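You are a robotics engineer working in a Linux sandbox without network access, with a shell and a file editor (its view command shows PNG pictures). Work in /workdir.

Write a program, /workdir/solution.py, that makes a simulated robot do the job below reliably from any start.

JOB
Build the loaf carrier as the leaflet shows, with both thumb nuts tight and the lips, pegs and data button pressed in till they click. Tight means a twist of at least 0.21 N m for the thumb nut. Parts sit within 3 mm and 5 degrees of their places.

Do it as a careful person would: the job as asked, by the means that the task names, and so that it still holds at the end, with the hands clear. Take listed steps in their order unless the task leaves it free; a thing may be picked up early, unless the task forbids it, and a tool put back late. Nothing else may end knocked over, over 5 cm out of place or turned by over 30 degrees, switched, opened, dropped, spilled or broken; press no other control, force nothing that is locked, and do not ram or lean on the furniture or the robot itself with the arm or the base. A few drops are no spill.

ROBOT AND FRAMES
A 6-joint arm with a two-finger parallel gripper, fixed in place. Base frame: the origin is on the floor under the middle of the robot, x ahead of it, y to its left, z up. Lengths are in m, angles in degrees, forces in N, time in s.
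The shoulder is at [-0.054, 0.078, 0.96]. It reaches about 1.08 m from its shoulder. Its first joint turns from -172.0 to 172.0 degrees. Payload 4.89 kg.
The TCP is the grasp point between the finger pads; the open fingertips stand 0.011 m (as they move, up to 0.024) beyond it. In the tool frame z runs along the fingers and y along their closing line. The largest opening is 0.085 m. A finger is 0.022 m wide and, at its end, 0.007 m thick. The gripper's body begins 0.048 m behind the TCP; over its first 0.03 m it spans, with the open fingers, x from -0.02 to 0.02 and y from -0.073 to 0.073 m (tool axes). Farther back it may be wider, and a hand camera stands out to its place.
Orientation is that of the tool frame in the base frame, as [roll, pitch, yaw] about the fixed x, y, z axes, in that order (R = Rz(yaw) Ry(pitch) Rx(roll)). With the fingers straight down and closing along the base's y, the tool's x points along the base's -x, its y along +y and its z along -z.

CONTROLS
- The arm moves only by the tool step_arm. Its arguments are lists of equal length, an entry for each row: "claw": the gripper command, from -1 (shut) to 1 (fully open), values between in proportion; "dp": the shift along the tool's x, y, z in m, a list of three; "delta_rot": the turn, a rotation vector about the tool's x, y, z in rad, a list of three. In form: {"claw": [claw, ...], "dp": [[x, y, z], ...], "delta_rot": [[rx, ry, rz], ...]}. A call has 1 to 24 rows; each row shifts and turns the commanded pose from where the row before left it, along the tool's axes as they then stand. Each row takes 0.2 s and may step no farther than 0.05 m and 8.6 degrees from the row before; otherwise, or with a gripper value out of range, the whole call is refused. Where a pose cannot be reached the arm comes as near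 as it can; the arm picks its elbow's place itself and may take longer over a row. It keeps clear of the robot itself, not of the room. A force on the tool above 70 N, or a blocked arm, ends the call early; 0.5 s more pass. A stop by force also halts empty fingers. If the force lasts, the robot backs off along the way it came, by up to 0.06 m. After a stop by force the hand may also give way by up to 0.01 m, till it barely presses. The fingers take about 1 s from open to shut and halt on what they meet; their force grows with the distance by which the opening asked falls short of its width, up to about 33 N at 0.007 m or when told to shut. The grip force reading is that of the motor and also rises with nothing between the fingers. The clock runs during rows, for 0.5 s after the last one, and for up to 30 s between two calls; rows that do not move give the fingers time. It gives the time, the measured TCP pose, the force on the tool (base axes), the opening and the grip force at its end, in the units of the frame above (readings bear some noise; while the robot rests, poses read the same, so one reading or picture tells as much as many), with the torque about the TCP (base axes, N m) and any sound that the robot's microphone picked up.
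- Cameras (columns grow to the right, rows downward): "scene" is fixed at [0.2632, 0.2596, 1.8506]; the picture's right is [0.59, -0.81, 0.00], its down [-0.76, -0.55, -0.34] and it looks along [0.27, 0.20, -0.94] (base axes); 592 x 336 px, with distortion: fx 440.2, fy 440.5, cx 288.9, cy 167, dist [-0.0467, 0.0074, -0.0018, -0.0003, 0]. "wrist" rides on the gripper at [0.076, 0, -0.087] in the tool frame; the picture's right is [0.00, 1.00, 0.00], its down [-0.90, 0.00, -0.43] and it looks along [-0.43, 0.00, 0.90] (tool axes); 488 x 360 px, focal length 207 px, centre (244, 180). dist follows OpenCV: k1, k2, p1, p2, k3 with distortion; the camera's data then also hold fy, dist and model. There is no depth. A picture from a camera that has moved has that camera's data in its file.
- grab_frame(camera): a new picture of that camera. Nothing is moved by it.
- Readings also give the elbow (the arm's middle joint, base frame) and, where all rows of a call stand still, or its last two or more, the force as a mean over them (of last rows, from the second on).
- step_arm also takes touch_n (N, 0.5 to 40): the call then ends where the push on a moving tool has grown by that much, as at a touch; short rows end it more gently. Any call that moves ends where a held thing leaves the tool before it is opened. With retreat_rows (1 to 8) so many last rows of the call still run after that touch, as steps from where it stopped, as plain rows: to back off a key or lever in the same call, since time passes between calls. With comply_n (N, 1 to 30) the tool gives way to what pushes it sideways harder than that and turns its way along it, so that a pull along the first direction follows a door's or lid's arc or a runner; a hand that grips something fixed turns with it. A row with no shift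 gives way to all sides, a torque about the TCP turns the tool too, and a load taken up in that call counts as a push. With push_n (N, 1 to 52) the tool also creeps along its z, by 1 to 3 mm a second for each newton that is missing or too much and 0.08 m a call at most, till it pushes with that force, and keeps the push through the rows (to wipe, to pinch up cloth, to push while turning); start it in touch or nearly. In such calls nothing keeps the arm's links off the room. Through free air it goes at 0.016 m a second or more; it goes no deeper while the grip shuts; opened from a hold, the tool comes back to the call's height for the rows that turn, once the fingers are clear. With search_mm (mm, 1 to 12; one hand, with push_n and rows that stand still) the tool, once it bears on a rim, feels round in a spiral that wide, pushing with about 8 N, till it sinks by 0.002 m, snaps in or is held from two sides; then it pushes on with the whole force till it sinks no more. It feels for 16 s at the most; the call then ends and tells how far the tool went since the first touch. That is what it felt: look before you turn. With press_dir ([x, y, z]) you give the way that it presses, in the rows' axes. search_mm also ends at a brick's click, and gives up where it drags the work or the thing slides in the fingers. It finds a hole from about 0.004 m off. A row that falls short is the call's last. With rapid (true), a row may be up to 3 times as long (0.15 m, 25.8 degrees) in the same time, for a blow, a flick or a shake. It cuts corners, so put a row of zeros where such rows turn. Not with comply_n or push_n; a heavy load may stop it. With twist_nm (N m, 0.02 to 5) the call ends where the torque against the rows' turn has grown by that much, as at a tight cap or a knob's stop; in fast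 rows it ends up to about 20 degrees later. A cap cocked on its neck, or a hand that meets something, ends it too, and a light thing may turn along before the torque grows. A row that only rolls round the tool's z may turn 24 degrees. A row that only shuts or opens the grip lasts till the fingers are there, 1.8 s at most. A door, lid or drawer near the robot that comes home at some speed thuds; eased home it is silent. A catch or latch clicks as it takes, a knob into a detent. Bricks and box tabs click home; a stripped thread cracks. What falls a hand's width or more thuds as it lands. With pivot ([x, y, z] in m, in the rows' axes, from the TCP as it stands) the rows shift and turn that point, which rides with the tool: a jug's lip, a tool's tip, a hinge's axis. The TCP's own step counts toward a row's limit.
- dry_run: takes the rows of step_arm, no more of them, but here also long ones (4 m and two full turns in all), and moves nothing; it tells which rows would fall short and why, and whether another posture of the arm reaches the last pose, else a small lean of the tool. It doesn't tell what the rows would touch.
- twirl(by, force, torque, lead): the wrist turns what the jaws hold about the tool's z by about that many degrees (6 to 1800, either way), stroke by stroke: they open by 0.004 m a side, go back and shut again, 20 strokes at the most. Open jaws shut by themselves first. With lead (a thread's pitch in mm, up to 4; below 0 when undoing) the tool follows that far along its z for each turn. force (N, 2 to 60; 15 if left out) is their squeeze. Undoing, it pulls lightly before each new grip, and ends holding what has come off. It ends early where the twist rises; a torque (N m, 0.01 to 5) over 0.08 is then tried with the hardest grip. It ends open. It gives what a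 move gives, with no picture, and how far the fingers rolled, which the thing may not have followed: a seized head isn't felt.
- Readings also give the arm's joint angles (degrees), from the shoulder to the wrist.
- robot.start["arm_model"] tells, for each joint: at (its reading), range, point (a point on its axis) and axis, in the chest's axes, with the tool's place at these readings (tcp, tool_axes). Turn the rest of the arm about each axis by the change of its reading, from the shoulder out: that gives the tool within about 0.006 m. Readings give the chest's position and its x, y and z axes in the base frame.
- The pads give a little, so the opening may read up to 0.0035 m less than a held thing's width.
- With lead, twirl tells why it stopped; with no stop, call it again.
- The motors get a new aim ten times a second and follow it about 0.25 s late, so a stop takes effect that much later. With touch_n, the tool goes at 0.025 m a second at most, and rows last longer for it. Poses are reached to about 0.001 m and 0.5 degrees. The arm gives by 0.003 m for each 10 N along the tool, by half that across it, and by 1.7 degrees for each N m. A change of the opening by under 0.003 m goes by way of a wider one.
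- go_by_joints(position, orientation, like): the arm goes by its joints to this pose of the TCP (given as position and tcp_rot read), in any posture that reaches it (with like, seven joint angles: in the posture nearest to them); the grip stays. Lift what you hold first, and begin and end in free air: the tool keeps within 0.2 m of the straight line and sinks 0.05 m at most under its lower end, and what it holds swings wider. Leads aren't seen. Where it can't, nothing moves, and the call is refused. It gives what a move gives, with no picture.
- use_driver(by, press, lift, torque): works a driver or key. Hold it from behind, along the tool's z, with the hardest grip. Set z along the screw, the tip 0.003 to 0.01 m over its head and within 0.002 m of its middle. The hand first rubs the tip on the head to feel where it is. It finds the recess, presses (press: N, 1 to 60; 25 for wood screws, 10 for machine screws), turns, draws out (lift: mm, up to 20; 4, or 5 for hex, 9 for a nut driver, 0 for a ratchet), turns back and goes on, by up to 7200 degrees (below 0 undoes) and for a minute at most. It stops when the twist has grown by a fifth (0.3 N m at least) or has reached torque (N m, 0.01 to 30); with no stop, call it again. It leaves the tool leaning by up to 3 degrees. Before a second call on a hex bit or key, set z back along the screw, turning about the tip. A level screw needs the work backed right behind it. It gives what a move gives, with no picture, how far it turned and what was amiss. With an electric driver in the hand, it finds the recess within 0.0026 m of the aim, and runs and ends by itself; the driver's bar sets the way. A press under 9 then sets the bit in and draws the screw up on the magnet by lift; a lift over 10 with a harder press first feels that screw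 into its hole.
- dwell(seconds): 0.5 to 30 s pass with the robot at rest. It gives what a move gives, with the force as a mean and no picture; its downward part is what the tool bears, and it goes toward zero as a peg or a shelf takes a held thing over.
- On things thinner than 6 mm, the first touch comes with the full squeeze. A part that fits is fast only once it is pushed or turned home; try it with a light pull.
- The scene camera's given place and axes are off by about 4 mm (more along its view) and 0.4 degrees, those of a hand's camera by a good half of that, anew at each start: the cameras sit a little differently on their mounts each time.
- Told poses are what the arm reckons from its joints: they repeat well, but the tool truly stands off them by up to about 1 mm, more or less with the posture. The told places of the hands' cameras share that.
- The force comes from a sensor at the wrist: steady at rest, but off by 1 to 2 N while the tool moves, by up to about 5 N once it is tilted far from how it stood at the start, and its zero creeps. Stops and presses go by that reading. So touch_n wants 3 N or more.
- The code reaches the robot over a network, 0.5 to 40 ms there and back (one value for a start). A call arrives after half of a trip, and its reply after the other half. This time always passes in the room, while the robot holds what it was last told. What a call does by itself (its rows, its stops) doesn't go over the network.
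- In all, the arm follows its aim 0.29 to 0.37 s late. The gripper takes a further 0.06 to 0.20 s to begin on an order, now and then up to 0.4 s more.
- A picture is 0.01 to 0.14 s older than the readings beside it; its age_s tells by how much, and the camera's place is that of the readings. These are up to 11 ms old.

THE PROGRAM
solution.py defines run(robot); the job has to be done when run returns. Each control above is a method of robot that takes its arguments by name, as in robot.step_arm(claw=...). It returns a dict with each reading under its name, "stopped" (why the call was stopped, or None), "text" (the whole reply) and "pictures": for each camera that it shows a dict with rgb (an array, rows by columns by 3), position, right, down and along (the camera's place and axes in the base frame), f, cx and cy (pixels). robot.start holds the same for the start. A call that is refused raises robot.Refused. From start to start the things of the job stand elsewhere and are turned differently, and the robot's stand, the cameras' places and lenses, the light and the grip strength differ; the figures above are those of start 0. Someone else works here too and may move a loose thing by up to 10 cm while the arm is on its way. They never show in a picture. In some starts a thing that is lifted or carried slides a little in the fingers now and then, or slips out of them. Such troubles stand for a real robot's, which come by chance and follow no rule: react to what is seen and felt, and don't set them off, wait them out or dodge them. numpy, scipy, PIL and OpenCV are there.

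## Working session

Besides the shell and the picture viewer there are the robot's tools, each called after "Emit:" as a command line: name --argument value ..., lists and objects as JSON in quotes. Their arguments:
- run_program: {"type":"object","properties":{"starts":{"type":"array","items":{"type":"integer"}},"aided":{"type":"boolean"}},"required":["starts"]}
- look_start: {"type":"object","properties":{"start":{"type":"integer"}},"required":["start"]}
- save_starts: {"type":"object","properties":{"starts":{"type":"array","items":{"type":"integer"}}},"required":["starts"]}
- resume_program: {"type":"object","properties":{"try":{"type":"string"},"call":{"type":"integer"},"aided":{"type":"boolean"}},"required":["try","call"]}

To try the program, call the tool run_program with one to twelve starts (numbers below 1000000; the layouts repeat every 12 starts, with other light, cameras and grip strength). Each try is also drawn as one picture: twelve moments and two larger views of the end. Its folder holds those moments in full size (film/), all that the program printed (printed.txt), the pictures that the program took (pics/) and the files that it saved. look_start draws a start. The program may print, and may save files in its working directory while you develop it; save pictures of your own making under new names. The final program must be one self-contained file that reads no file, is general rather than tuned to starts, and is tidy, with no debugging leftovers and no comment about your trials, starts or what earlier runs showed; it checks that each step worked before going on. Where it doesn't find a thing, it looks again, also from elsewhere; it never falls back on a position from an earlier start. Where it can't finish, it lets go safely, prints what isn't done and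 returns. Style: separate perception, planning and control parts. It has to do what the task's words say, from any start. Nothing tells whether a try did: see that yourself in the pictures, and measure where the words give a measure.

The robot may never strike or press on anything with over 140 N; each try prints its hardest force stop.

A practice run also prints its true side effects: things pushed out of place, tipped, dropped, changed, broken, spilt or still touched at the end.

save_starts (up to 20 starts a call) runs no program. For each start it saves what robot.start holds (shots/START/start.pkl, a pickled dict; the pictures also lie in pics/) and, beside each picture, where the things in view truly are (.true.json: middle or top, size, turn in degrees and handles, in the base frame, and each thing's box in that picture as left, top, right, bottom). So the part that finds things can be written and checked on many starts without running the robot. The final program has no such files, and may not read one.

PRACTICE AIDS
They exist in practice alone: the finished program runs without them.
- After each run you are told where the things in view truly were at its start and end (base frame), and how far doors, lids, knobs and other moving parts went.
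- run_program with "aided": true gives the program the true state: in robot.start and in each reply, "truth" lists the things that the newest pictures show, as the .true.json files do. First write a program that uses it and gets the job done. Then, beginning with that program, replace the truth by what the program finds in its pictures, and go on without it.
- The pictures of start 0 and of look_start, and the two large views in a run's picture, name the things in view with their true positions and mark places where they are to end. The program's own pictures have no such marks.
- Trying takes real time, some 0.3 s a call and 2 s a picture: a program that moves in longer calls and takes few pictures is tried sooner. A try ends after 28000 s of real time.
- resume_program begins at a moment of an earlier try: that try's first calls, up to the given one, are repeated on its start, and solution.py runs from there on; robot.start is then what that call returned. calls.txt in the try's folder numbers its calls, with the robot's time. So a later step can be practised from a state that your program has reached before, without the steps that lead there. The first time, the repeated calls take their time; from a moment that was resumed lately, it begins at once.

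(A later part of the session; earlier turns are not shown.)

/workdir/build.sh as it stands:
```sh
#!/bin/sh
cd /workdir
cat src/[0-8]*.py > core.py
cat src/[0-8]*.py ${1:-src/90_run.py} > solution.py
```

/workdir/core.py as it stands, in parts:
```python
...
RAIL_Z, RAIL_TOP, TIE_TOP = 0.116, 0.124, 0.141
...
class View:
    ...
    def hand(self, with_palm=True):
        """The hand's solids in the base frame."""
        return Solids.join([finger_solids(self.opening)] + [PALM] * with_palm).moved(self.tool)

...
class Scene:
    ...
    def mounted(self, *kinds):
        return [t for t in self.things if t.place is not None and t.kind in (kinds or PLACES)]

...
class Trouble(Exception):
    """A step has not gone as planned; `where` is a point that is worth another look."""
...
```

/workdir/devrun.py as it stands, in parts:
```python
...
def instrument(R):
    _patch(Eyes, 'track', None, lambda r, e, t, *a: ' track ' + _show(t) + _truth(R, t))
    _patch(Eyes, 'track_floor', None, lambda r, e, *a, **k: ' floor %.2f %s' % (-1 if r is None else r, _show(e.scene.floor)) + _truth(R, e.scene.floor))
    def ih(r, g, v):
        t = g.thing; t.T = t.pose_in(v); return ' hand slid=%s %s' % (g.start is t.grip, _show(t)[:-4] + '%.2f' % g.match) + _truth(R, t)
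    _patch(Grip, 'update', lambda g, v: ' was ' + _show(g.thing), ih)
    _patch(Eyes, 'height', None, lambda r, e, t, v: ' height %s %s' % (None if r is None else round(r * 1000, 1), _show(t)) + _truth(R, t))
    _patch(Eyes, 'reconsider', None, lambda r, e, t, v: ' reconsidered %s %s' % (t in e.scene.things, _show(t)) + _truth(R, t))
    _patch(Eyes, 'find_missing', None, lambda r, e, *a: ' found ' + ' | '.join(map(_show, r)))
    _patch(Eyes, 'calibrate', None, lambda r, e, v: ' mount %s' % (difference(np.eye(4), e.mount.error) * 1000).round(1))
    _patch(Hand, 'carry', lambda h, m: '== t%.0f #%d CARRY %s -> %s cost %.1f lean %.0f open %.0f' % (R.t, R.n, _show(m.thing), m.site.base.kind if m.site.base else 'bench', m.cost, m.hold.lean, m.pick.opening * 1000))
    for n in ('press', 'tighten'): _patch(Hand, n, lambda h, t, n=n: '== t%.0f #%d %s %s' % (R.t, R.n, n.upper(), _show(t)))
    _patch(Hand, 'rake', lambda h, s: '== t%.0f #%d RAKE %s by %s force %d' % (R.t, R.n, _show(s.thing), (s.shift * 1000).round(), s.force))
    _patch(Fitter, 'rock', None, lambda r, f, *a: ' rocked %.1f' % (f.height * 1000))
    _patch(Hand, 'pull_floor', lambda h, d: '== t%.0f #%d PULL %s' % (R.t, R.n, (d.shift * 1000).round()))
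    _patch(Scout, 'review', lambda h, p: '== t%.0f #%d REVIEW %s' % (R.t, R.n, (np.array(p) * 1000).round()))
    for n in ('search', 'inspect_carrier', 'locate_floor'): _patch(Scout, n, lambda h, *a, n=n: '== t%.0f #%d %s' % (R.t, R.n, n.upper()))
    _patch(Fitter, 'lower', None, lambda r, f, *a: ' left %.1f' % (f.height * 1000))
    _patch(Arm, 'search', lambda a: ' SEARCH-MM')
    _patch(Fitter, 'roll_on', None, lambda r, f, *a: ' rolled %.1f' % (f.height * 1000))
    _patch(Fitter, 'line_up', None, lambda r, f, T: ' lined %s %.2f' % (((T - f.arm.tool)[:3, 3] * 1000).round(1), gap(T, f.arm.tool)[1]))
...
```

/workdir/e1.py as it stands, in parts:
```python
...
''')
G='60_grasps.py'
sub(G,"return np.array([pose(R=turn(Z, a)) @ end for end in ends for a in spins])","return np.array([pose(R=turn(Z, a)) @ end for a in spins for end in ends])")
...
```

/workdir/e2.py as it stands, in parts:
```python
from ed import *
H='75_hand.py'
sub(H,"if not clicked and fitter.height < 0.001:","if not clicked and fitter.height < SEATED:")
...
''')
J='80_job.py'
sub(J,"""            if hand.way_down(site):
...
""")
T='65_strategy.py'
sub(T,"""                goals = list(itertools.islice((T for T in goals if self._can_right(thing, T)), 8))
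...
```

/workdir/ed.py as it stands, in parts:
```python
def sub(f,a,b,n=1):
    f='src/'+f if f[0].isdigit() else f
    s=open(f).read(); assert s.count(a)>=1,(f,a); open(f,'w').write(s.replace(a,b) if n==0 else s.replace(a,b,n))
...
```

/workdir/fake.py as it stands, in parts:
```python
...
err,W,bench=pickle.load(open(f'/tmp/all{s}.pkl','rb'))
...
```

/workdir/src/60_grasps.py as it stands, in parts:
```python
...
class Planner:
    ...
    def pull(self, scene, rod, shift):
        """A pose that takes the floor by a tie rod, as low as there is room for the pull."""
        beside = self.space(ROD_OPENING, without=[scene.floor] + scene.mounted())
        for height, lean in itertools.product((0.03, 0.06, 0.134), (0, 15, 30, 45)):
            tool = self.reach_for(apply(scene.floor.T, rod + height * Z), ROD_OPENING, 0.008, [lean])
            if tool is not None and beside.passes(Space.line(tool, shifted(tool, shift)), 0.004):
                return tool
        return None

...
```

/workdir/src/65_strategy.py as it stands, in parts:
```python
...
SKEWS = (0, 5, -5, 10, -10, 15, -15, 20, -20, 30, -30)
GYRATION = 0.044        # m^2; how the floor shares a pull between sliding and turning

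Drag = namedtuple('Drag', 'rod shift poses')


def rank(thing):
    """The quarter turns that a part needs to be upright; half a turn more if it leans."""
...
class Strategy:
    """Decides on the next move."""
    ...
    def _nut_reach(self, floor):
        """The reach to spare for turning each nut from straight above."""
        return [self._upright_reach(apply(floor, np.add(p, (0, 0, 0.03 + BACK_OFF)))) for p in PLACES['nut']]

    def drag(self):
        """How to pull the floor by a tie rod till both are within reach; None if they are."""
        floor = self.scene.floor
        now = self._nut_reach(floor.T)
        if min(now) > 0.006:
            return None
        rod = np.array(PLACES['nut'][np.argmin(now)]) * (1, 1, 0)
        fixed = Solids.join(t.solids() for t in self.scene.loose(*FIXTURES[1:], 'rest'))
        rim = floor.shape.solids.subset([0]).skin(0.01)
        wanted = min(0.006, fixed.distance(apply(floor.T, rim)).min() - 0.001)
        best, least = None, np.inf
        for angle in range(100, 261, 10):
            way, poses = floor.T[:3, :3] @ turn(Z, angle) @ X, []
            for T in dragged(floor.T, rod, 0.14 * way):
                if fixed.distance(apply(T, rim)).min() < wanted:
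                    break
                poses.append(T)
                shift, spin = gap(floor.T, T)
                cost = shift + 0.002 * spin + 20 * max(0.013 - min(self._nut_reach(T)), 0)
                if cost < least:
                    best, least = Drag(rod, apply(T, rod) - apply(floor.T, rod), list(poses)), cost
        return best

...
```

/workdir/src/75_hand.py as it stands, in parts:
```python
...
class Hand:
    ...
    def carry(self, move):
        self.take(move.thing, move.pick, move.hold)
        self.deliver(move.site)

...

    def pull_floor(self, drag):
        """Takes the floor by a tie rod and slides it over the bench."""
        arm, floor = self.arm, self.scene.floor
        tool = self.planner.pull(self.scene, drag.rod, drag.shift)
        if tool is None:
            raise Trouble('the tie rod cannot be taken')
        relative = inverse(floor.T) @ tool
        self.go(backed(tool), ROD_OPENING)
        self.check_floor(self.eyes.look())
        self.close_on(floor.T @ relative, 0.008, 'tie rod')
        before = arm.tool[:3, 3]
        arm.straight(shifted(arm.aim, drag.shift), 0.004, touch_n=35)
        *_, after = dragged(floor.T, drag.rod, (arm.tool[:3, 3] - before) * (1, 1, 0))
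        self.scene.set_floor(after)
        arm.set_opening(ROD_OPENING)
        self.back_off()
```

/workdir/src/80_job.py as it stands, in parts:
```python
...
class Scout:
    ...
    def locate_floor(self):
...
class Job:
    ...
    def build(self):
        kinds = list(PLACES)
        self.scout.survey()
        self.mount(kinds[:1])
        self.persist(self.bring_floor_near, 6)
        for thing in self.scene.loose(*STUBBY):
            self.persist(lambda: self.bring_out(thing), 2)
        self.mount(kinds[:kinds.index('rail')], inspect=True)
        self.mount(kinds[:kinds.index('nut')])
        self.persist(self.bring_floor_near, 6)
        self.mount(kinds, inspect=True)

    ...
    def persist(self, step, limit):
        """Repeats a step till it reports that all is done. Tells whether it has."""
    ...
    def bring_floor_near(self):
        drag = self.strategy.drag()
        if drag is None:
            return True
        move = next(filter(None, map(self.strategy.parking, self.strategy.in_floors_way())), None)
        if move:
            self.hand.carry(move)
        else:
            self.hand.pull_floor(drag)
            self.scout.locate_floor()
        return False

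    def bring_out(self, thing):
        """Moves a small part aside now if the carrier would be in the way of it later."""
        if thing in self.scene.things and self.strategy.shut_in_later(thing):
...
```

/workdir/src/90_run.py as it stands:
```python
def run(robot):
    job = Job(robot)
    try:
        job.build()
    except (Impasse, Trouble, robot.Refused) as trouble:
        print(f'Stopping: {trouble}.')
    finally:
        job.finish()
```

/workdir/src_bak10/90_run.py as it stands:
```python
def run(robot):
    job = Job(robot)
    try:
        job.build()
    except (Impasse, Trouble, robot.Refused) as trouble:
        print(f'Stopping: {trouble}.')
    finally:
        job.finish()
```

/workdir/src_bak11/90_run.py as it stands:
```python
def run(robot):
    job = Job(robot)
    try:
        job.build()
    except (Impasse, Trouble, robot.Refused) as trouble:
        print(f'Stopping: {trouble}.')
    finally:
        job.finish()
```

```bash
cd /workdir; python - <<'EOF'
from ed import *
sub('65_strategy.py',"""GYRATION = 0.044        # m^2; how the floor shares a pull between sliding and turning
""","""GYRATION = 0.044        # m^2; how the floor shares a pull between sliding and turning

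# Reach to spare over the nuts: what a pull aims at, and what will do before and after
# the tall parts are fitted, which may nudge the floor.
SPARE_WANTED, SPARE_BEFORE, SPARE_AFTER = 0.017, 0.01, 0.006
""")
sub('65_strategy.py',"        if min(now) > 0.006:\n","        if min(now) > (SPARE_AFTER if self.scene.mounted('divider') else SPARE_BEFORE):\n")
sub('65_strategy.py',"max(0.013 - min(self._nut_reach(T)), 0)","max(SPARE_WANTED - min(self._nut_reach(T)), 0)")
sub('60_grasps.py',"itertools.product((0.03, 0.06, 0.134), (0, 15, 30, 45))","itertools.product((0.03, 0.06, TIE_TOP - 0.003), (0, 15, 30, 45))")
sub('75_hand.py','''    def pull_floor(self, drag):
        """Takes the floor by a tie rod and slides it over the bench."""
        arm, floor = self.arm, self.scene.floor
        tool = self.planner.pull(self.scene, drag.rod, drag.shift)
        if tool is None:
            raise Trouble('the tie rod cannot be taken')
''','''    def pull_floor(self, drag, tool):
        """Takes the floor by a tie rod and slides it over the bench."""
        arm, floor = self.arm, self.scene.floor
''')
sub('80_job.py','''        if move:
            self.hand.carry(move)
        else:
            self.hand.pull_floor(drag)
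            self.scout.locate_floor()
        return False
''','''        if move:
            self.hand.carry(move)
            return False
        tool = self.planner.pull(self.scene, drag.rod, drag.shift)
        if tool is not None:
            self.hand.pull_floor(drag, tool)
            self.scout.locate_floor()
        return tool is None
''')
s=open('src/80_job.py').read().replace("self.persist(self.bring_floor_near, 6)","self.persist(self.bring_floor_near, 10)"); open('src/80_job.py','w').write(s)
s=open('devrun.py').read().replace("'pull_floor', lambda h, d:","'pull_floor', lambda h, d, *a:"); open('devrun.py','w').write(s)
open('x5.py','w').write('''
_drag=Strategy.drag
def _d(s):
    global SPARE_WANTED,SPARE_BEFORE,SPARE_AFTER
    SPARE_WANTED,SPARE_BEFORE,SPARE_AFTER=(0.017,0.01,0.006) if s.scene.mounted('rail') else (0.003,-0.006,-0.02)
    return _drag(s)
Strategy.drag=_d
''')
EOF
./build.sh devrun.py; python t61.py | grep -v "lean"; python fake.py 18 | tail -2; cat devrun.py x5.py > /tmp/r.py; ./build.sh /tmp/r.py; awk 'length>110' src/*.py
```

```text
floor floor [713. 389. 819.] tilt 0 yaw 12 ['rod', 'rod']
dx 0 spare [  8.2 120.3] drag None
dx 0.002 spare [  6.8 118.4] drag None
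dx 0.004 spare [  5.3 116.6] drag [-15.2  -3.3  -0. ]
   pull True
   far nut mountable 3.5
dx 0.008 spare [  2.4 112.9] drag [-19.   -4.1  -0. ]
   pull True
   far nut mountable None
dx 0.015 spare [ -2.6 106.4] drag [-22.8  -4.9  -0. ]
   pull True
   far nut mountable None
dx 0.03 spare [-13.6  92.6] drag [-42.7  -1.6  -0. ]
   pull True
   far nut mountable None
#457 The loaf carrier is built.
```

Emit:
run_program --starts '[258,253,260]' --aided true

```text
start 258: the program ran to its end; ended at 1209 s after 512 calls; force stops 0; side effects: none; picture: runs/036_start258/film.png
truly, at the start (base frame, m): carrier floor middle [0.75, 0.406, 0.819], turned -89.0 degrees; end plate middle [0.76, 0.81, 0.802], turned -90.0 degrees; divider middle [0.59, 0.81, 0.787], turned -90.0 degrees; end plate middle [0.76, 0.73, 0.802], turned -90.0 degrees; divider middle [0.59, 0.73, 0.787], turned -90.0 degrees; fence rod middle [0.715, 0.138, 0.814], turned -90.0 degrees; fence rod middle [0.715, 0.08, 0.814], turned -90.0 degrees; fence rod middle [0.715, 0.022, 0.814], turned -90.0 degrees; fence rod middle [0.775, 0.138, 0.814], turned -90.0 degrees; fence rod middle [0.775, 0.08, 0.814], turned -90.0 degrees; fence rod middle [0.775, 0.022, 0.814], turned -90.0 degrees; top rail middle [0.555, 0.425, 0.756], turned -90.0 degrees; lip strip middle [0.836, 0.648, 0.748], turned 176.0 degrees; lip strip middle [0.852, 0.441, 0.748], turned 95.0 degrees; lip strip middle [0.617, 0.55, 0.748], turned -81.0 degrees; thumb nut middle [0.553, -0.015, 0.752], turned -57.0 degrees
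truly, at the end (base frame, m): carrier floor middle [0.707, 0.393, 0.819], turned -76.0 degrees; end plate middle [0.754, 0.203, 0.815], turned -76.0 degrees; divider middle [0.687, 0.455, 0.788], turned -76.0 degrees; end plate middle [0.659, 0.584, 0.815], turned -76.0 degrees; divider middle [0.718, 0.331, 0.788], turned -76.0 degrees; fence rod middle [0.759, 0.374, 0.815], turned -61.0 degrees; fence rod middle [0.744, 0.436, 0.815], turned -61.0 degrees; fence rod middle [0.728, 0.498, 0.815], turned -46.0 degrees; fence rod middle [0.789, 0.25, 0.815], turned -151.0 degrees; fence rod middle [0.713, 0.56, 0.815], turned -1.0 degrees; fence rod middle [0.775, 0.312, 0.815], turned -61.0 degrees; top rail middle [0.751, 0.404, 0.877], turned -76.0 degrees; lip strip middle [0.682, 0.255, 0.765], turned 104.0 degrees; lip strip middle [0.651, 0.38, 0.765], turned 104.0 degrees; lip strip middle [0.621, 0.504, 0.765], turned -76.0 degrees; thumb nut middle [0.704, 0.595, 0.89], turned 22.0 degrees
#47 Setback: the lip does not look as expected.
#512 The loaf carrier is built.
#512 END t1209 calls 512

start 253: the program ran to its end; ended at 1246 s after 522 calls; force stops 0; side effects: none; picture: runs/036_start253/film.png
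truly, at the start (base frame, m): carrier floor middle [0.752, 0.402, 0.819], turned -89.0 degrees; end plate middle [0.76, 0.76, 0.802], turned -90.0 degrees; divider middle [0.59, 0.76, 0.787], turned -90.0 degrees; end plate middle [0.76, 0.68, 0.802], turned -90.0 degrees; divider middle [0.59, 0.68, 0.787], turned -90.0 degrees; fence rod middle [0.715, 0.088, 0.814], turned -90.0 degrees; fence rod middle [0.715, 0.03, 0.814], turned -90.0 degrees; fence rod middle [0.715, -0.028, 0.814], turned -90.0 degrees; fence rod middle [0.775, 0.088, 0.814], turned -90.0 degrees; fence rod middle [0.775, 0.03, 0.814], turned -90.0 degrees; fence rod middle [0.775, -0.028, 0.814], turned -90.0 degrees; top rail middle [0.555, 0.375, 0.756], turned -90.0 degrees; lip strip middle [0.623, 0.502, 0.748], turned -87.0 degrees; lip strip middle [0.883, 0.588, 0.748], turned -84.0 degrees; lip strip middle [0.85, 0.216, 0.748], turned 82.0 degrees; thumb nut middle [0.703, -0.106, 0.749], turned -62.0 degrees
truly, at the end (base frame, m): carrier floor middle [0.711, 0.388, 0.819], turned -77.0 degrees; end plate middle [0.667, 0.579, 0.815], turned -77.0 degrees; divider middle [0.692, 0.45, 0.788], turned -77.0 degrees; end plate middle [0.755, 0.198, 0.815], turned -77.0 degrees; divider middle [0.721, 0.326, 0.788], turned -77.0 degrees; fence rod middle [0.763, 0.368, 0.815], turned -62.0 degrees; fence rod middle [0.749, 0.431, 0.815], turned -47.0 degrees; fence rod middle [0.734, 0.493, 0.815], turned -46.0 degrees; fence rod middle [0.791, 0.243, 0.815], turned -151.0 degrees; fence rod middle [0.777, 0.305, 0.815], turned -62.0 degrees; fence rod middle [0.72, 0.555, 0.815], turned -2.0 degrees; top rail middle [0.756, 0.399, 0.877], turned -77.0 degrees; lip strip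 middle [0.626, 0.5, 0.765], turned -77.0 degrees; lip strip middle [0.684, 0.251, 0.765], turned -77.0 degrees; lip strip middle [0.655, 0.376, 0.765], turned 103.0 degrees; thumb nut middle [0.8, 0.208, 0.89], turned -64.0 degrees
#522 The loaf carrier is built.
#522 END t1246 calls 522

start 260: the program ran to its end; ended at 1239 s after 506 calls; force stops 0; side effects: none; picture: runs/036_start260/film.png
truly, at the start (base frame, m): carrier floor middle [0.634, 0.498, 0.819], turned -88.0 degrees; end plate middle [0.66, 0.86, 0.802], turned -90.0 degrees; divider middle [0.49, 0.86, 0.787], turned -90.0 degrees; end plate middle [0.66, 0.78, 0.802], turned -90.0 degrees; divider middle [0.49, 0.78, 0.787], turned -90.0 degrees; fence rod middle [0.615, 0.188, 0.814], turned -90.0 degrees; fence rod middle [0.615, 0.13, 0.814], turned -90.0 degrees; fence rod middle [0.615, 0.072, 0.814], turned -90.0 degrees; fence rod middle [0.675, 0.188, 0.814], turned -90.0 degrees; fence rod middle [0.675, 0.13, 0.814], turned -90.0 degrees; fence rod middle [0.675, 0.072, 0.814], turned -90.0 degrees; top rail middle [0.455, 0.475, 0.756], turned -90.0 degrees; lip strip middle [0.514, 0.541, 0.748], turned -98.0 degrees; lip strip middle [0.398, 0.597, 0.748], turned -74.0 degrees; lip strip middle [0.519, 0.366, 0.748], turned -69.0 degrees; thumb nut middle [0.449, 0.009, 0.749], turned -74.0 degrees
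truly, at the end (base frame, m): carrier floor middle [0.607, 0.471, 0.819], turned -82.0 degrees; end plate middle [0.581, 0.665, 0.815], turned -82.0 degrees; divider middle [0.595, 0.533, 0.788], turned -82.0 degrees; end plate middle [0.633, 0.276, 0.815], turned -82.0 degrees; divider middle [0.612, 0.407, 0.788], turned -82.0 degrees; fence rod middle [0.657, 0.445, 0.815], turned -68.0 degrees; fence rod middle [0.649, 0.509, 0.815], turned -52.0 degrees; fence rod middle [0.641, 0.572, 0.815], turned -52.0 degrees; fence rod middle [0.675, 0.318, 0.815], turned -157.0 degrees; fence rod middle [0.632, 0.636, 0.815], turned -7.0 degrees; fence rod middle [0.665, 0.382, 0.815], turned -68.0 degrees; top rail middle [0.653, 0.477, 0.877], turned -82.0 degrees; lip strip middle [0.551, 0.463, 0.765], turned -83.0 degrees; lip strip middle [0.534, 0.59, 0.765], turned -82.0 degrees; lip strip middle [0.568, 0.336, 0.765], turned -82.0 degrees; thumb nut middle [0.627, 0.671, 0.89], turned -6.0 degrees
#506 The loaf carrier is built.
#506 END t1239 calls 506
```

```bash
cd /workdir; for r in 036_start258 036_start253 036_start260; do echo $r; grep "PULL\|touch_n=35\|CARRY rail" runs/$r/log.txt | cut -c1-190; done; ./build.sh; diff solution_035.txt solution.py; md5sum solution.py; python -c "import ast;ast.parse(open('/workdir/solution.py').read())"
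```

```text
036_start258
== t212 #102 PULL [-69. -13.  -0.]
  #109 t228 step_18 touch_n=35 [720.1 585.7 800.1] [179.7, 30.4, -140.6] F[8.1, 7.5, -0.8] T[0.04, 0.2, 0.17] w7.9  
== t595 #322 CARRY rail [554.8 425.1 751.8] [ 0.  0. -0.] m0.96 -> floor cost 0.2 lean 0 open 56
== t637 #350 PULL [-21. -12.  -0.]
  #356 t648 step_7 touch_n=35 [709.  586.8 909.8] [179.7, 15.7, -138.1] F[8.4, 14.4, 0.0] T[0.31, 0.08, 0.12] w7.6  
== t659 #364 PULL [-16.  -3.  -0.]
  #370 t671 step_5 touch_n=35 [701.5 591.3 909.3] [-179.9, 15.4, -138.1] F[10.1, 7.4, 0.0] T[0.15, 0.14, 0.04] w7.6  
036_start253
== t218 #111 PULL [-71. -13.  -0.]
  #117 t232 step_19 touch_n=35 [722.6 582.3 800.1] [179.7, 30.3, -140.9] F[5.3, 6.4, 0.0] T[0.23, -0.02, 0.14] w8.2  
== t641 #345 CARRY rail [555.1 375.9 752. ] [-0.   0.  -0.1] m0.90 -> floor cost 0.3 lean 0 open 56
== t684 #373 PULL [-24.  -4.  -0.]
  #379 t694 step_7 touch_n=35 [708.1 586.7 908.9] [-180.0, 15.6, -138.7] F[9.5, 12.3, 0.5] T[0.25, -0.11, 0.02] w7.5  
036_start260
== t197 #99 PULL [-25. -31.  -0.]
  #105 t209 step_11 touch_n=35 [646.  663.1 799.9] [179.9, 30.6, -131.1] F[3.5, 13.6, -1.2] T[0.15, -0.2, -0.01] w8.0  
== t601 #321 CARRY rail [455.4 474.9 752. ] [-0.  0. -0.] m0.92 -> floor cost 0.2 lean 0 open 56
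== t638 #345 PULL [-20. -13.  -0.]
  #351 t649 step_7 touch_n=35 [631.5 661.2 908.9] [179.6, 15.8, -131.0] F[7.8, 18.4, -0.6] T[0.21, -0.26, 0.05] w7.1  
== t662 #359 PULL [-15.  -4.  -0.]
  #365 t675 step_5 touch_n=35 [624.1 667.4 910. ] [179.8, 15.9, -130.7] F[8.3, 14.0, -0.7] T[0.27, -0.29, 0.05] w7.1  
2294c2294
<         for height, lean in itertools.product((0.03, 0.06, 0.134), (0, 15, 30, 45)):
---
>         for height, lean in itertools.product((0.03, 0.06, TIE_TOP - 0.003), (0, 15, 30, 45)):
2313a2314,2317
> # Reach to spare over the nuts: what a pull aims at, and what will do before and after
> # the tall parts are fitted, which may nudge the floor.
> SPARE_WANTED, SPARE_BEFORE, SPARE_AFTER = 0.017, 0.01, 0.006
> 
2500c2504
<         if min(now) > 0.006:
---
>         if min(now) > (SPARE_AFTER if self.scene.mounted('divider') else SPARE_BEFORE):
2514c2518
<                 cost = shift + 0.002 * spin + 20 * max(0.013 - min(self._nut_reach(T)), 0)
---
>                 cost = shift + 0.002 * spin + 20 * max(SPARE_WANTED - min(self._nut_reach(T)), 0)
3104c3108
<     def pull_floor(self, drag):
---
>     def pull_floor(self, drag, tool):
3107,3109d3110
<         tool = self.planner.pull(self.scene, drag.rod, drag.shift)
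<         if tool is None:
<             raise Trouble('the tie rod cannot be taken')
3258c3259
<         self.persist(self.bring_floor_near, 6)
---
>         self.persist(self.bring_floor_near, 10)
3263c3264
<         self.persist(self.bring_floor_near, 6)
---
>         self.persist(self.bring_floor_near, 10)
3344,3345c3345,3348
<         else:
<             self.hand.pull_floor(drag)
---
>             return False
>         tool = self.planner.pull(self.scene, drag.rod, drag.shift)
>         if tool is not None:
>             self.hand.pull_floor(drag, tool)
3347c3350
<         return False
---
>         return tool is None
25d652412ba0af7d4738f6ab7361f870  solution.py
```

```bash
cd /workdir && md5sum solution.py && wc solution.py && ls runs | tail -5
```

```text
25d652412ba0af7d4738f6ab7361f870  solution.py
  3382  19348 160610 solution.py
035_start1018
035_start1019
036_start253
036_start258
036_start260
```

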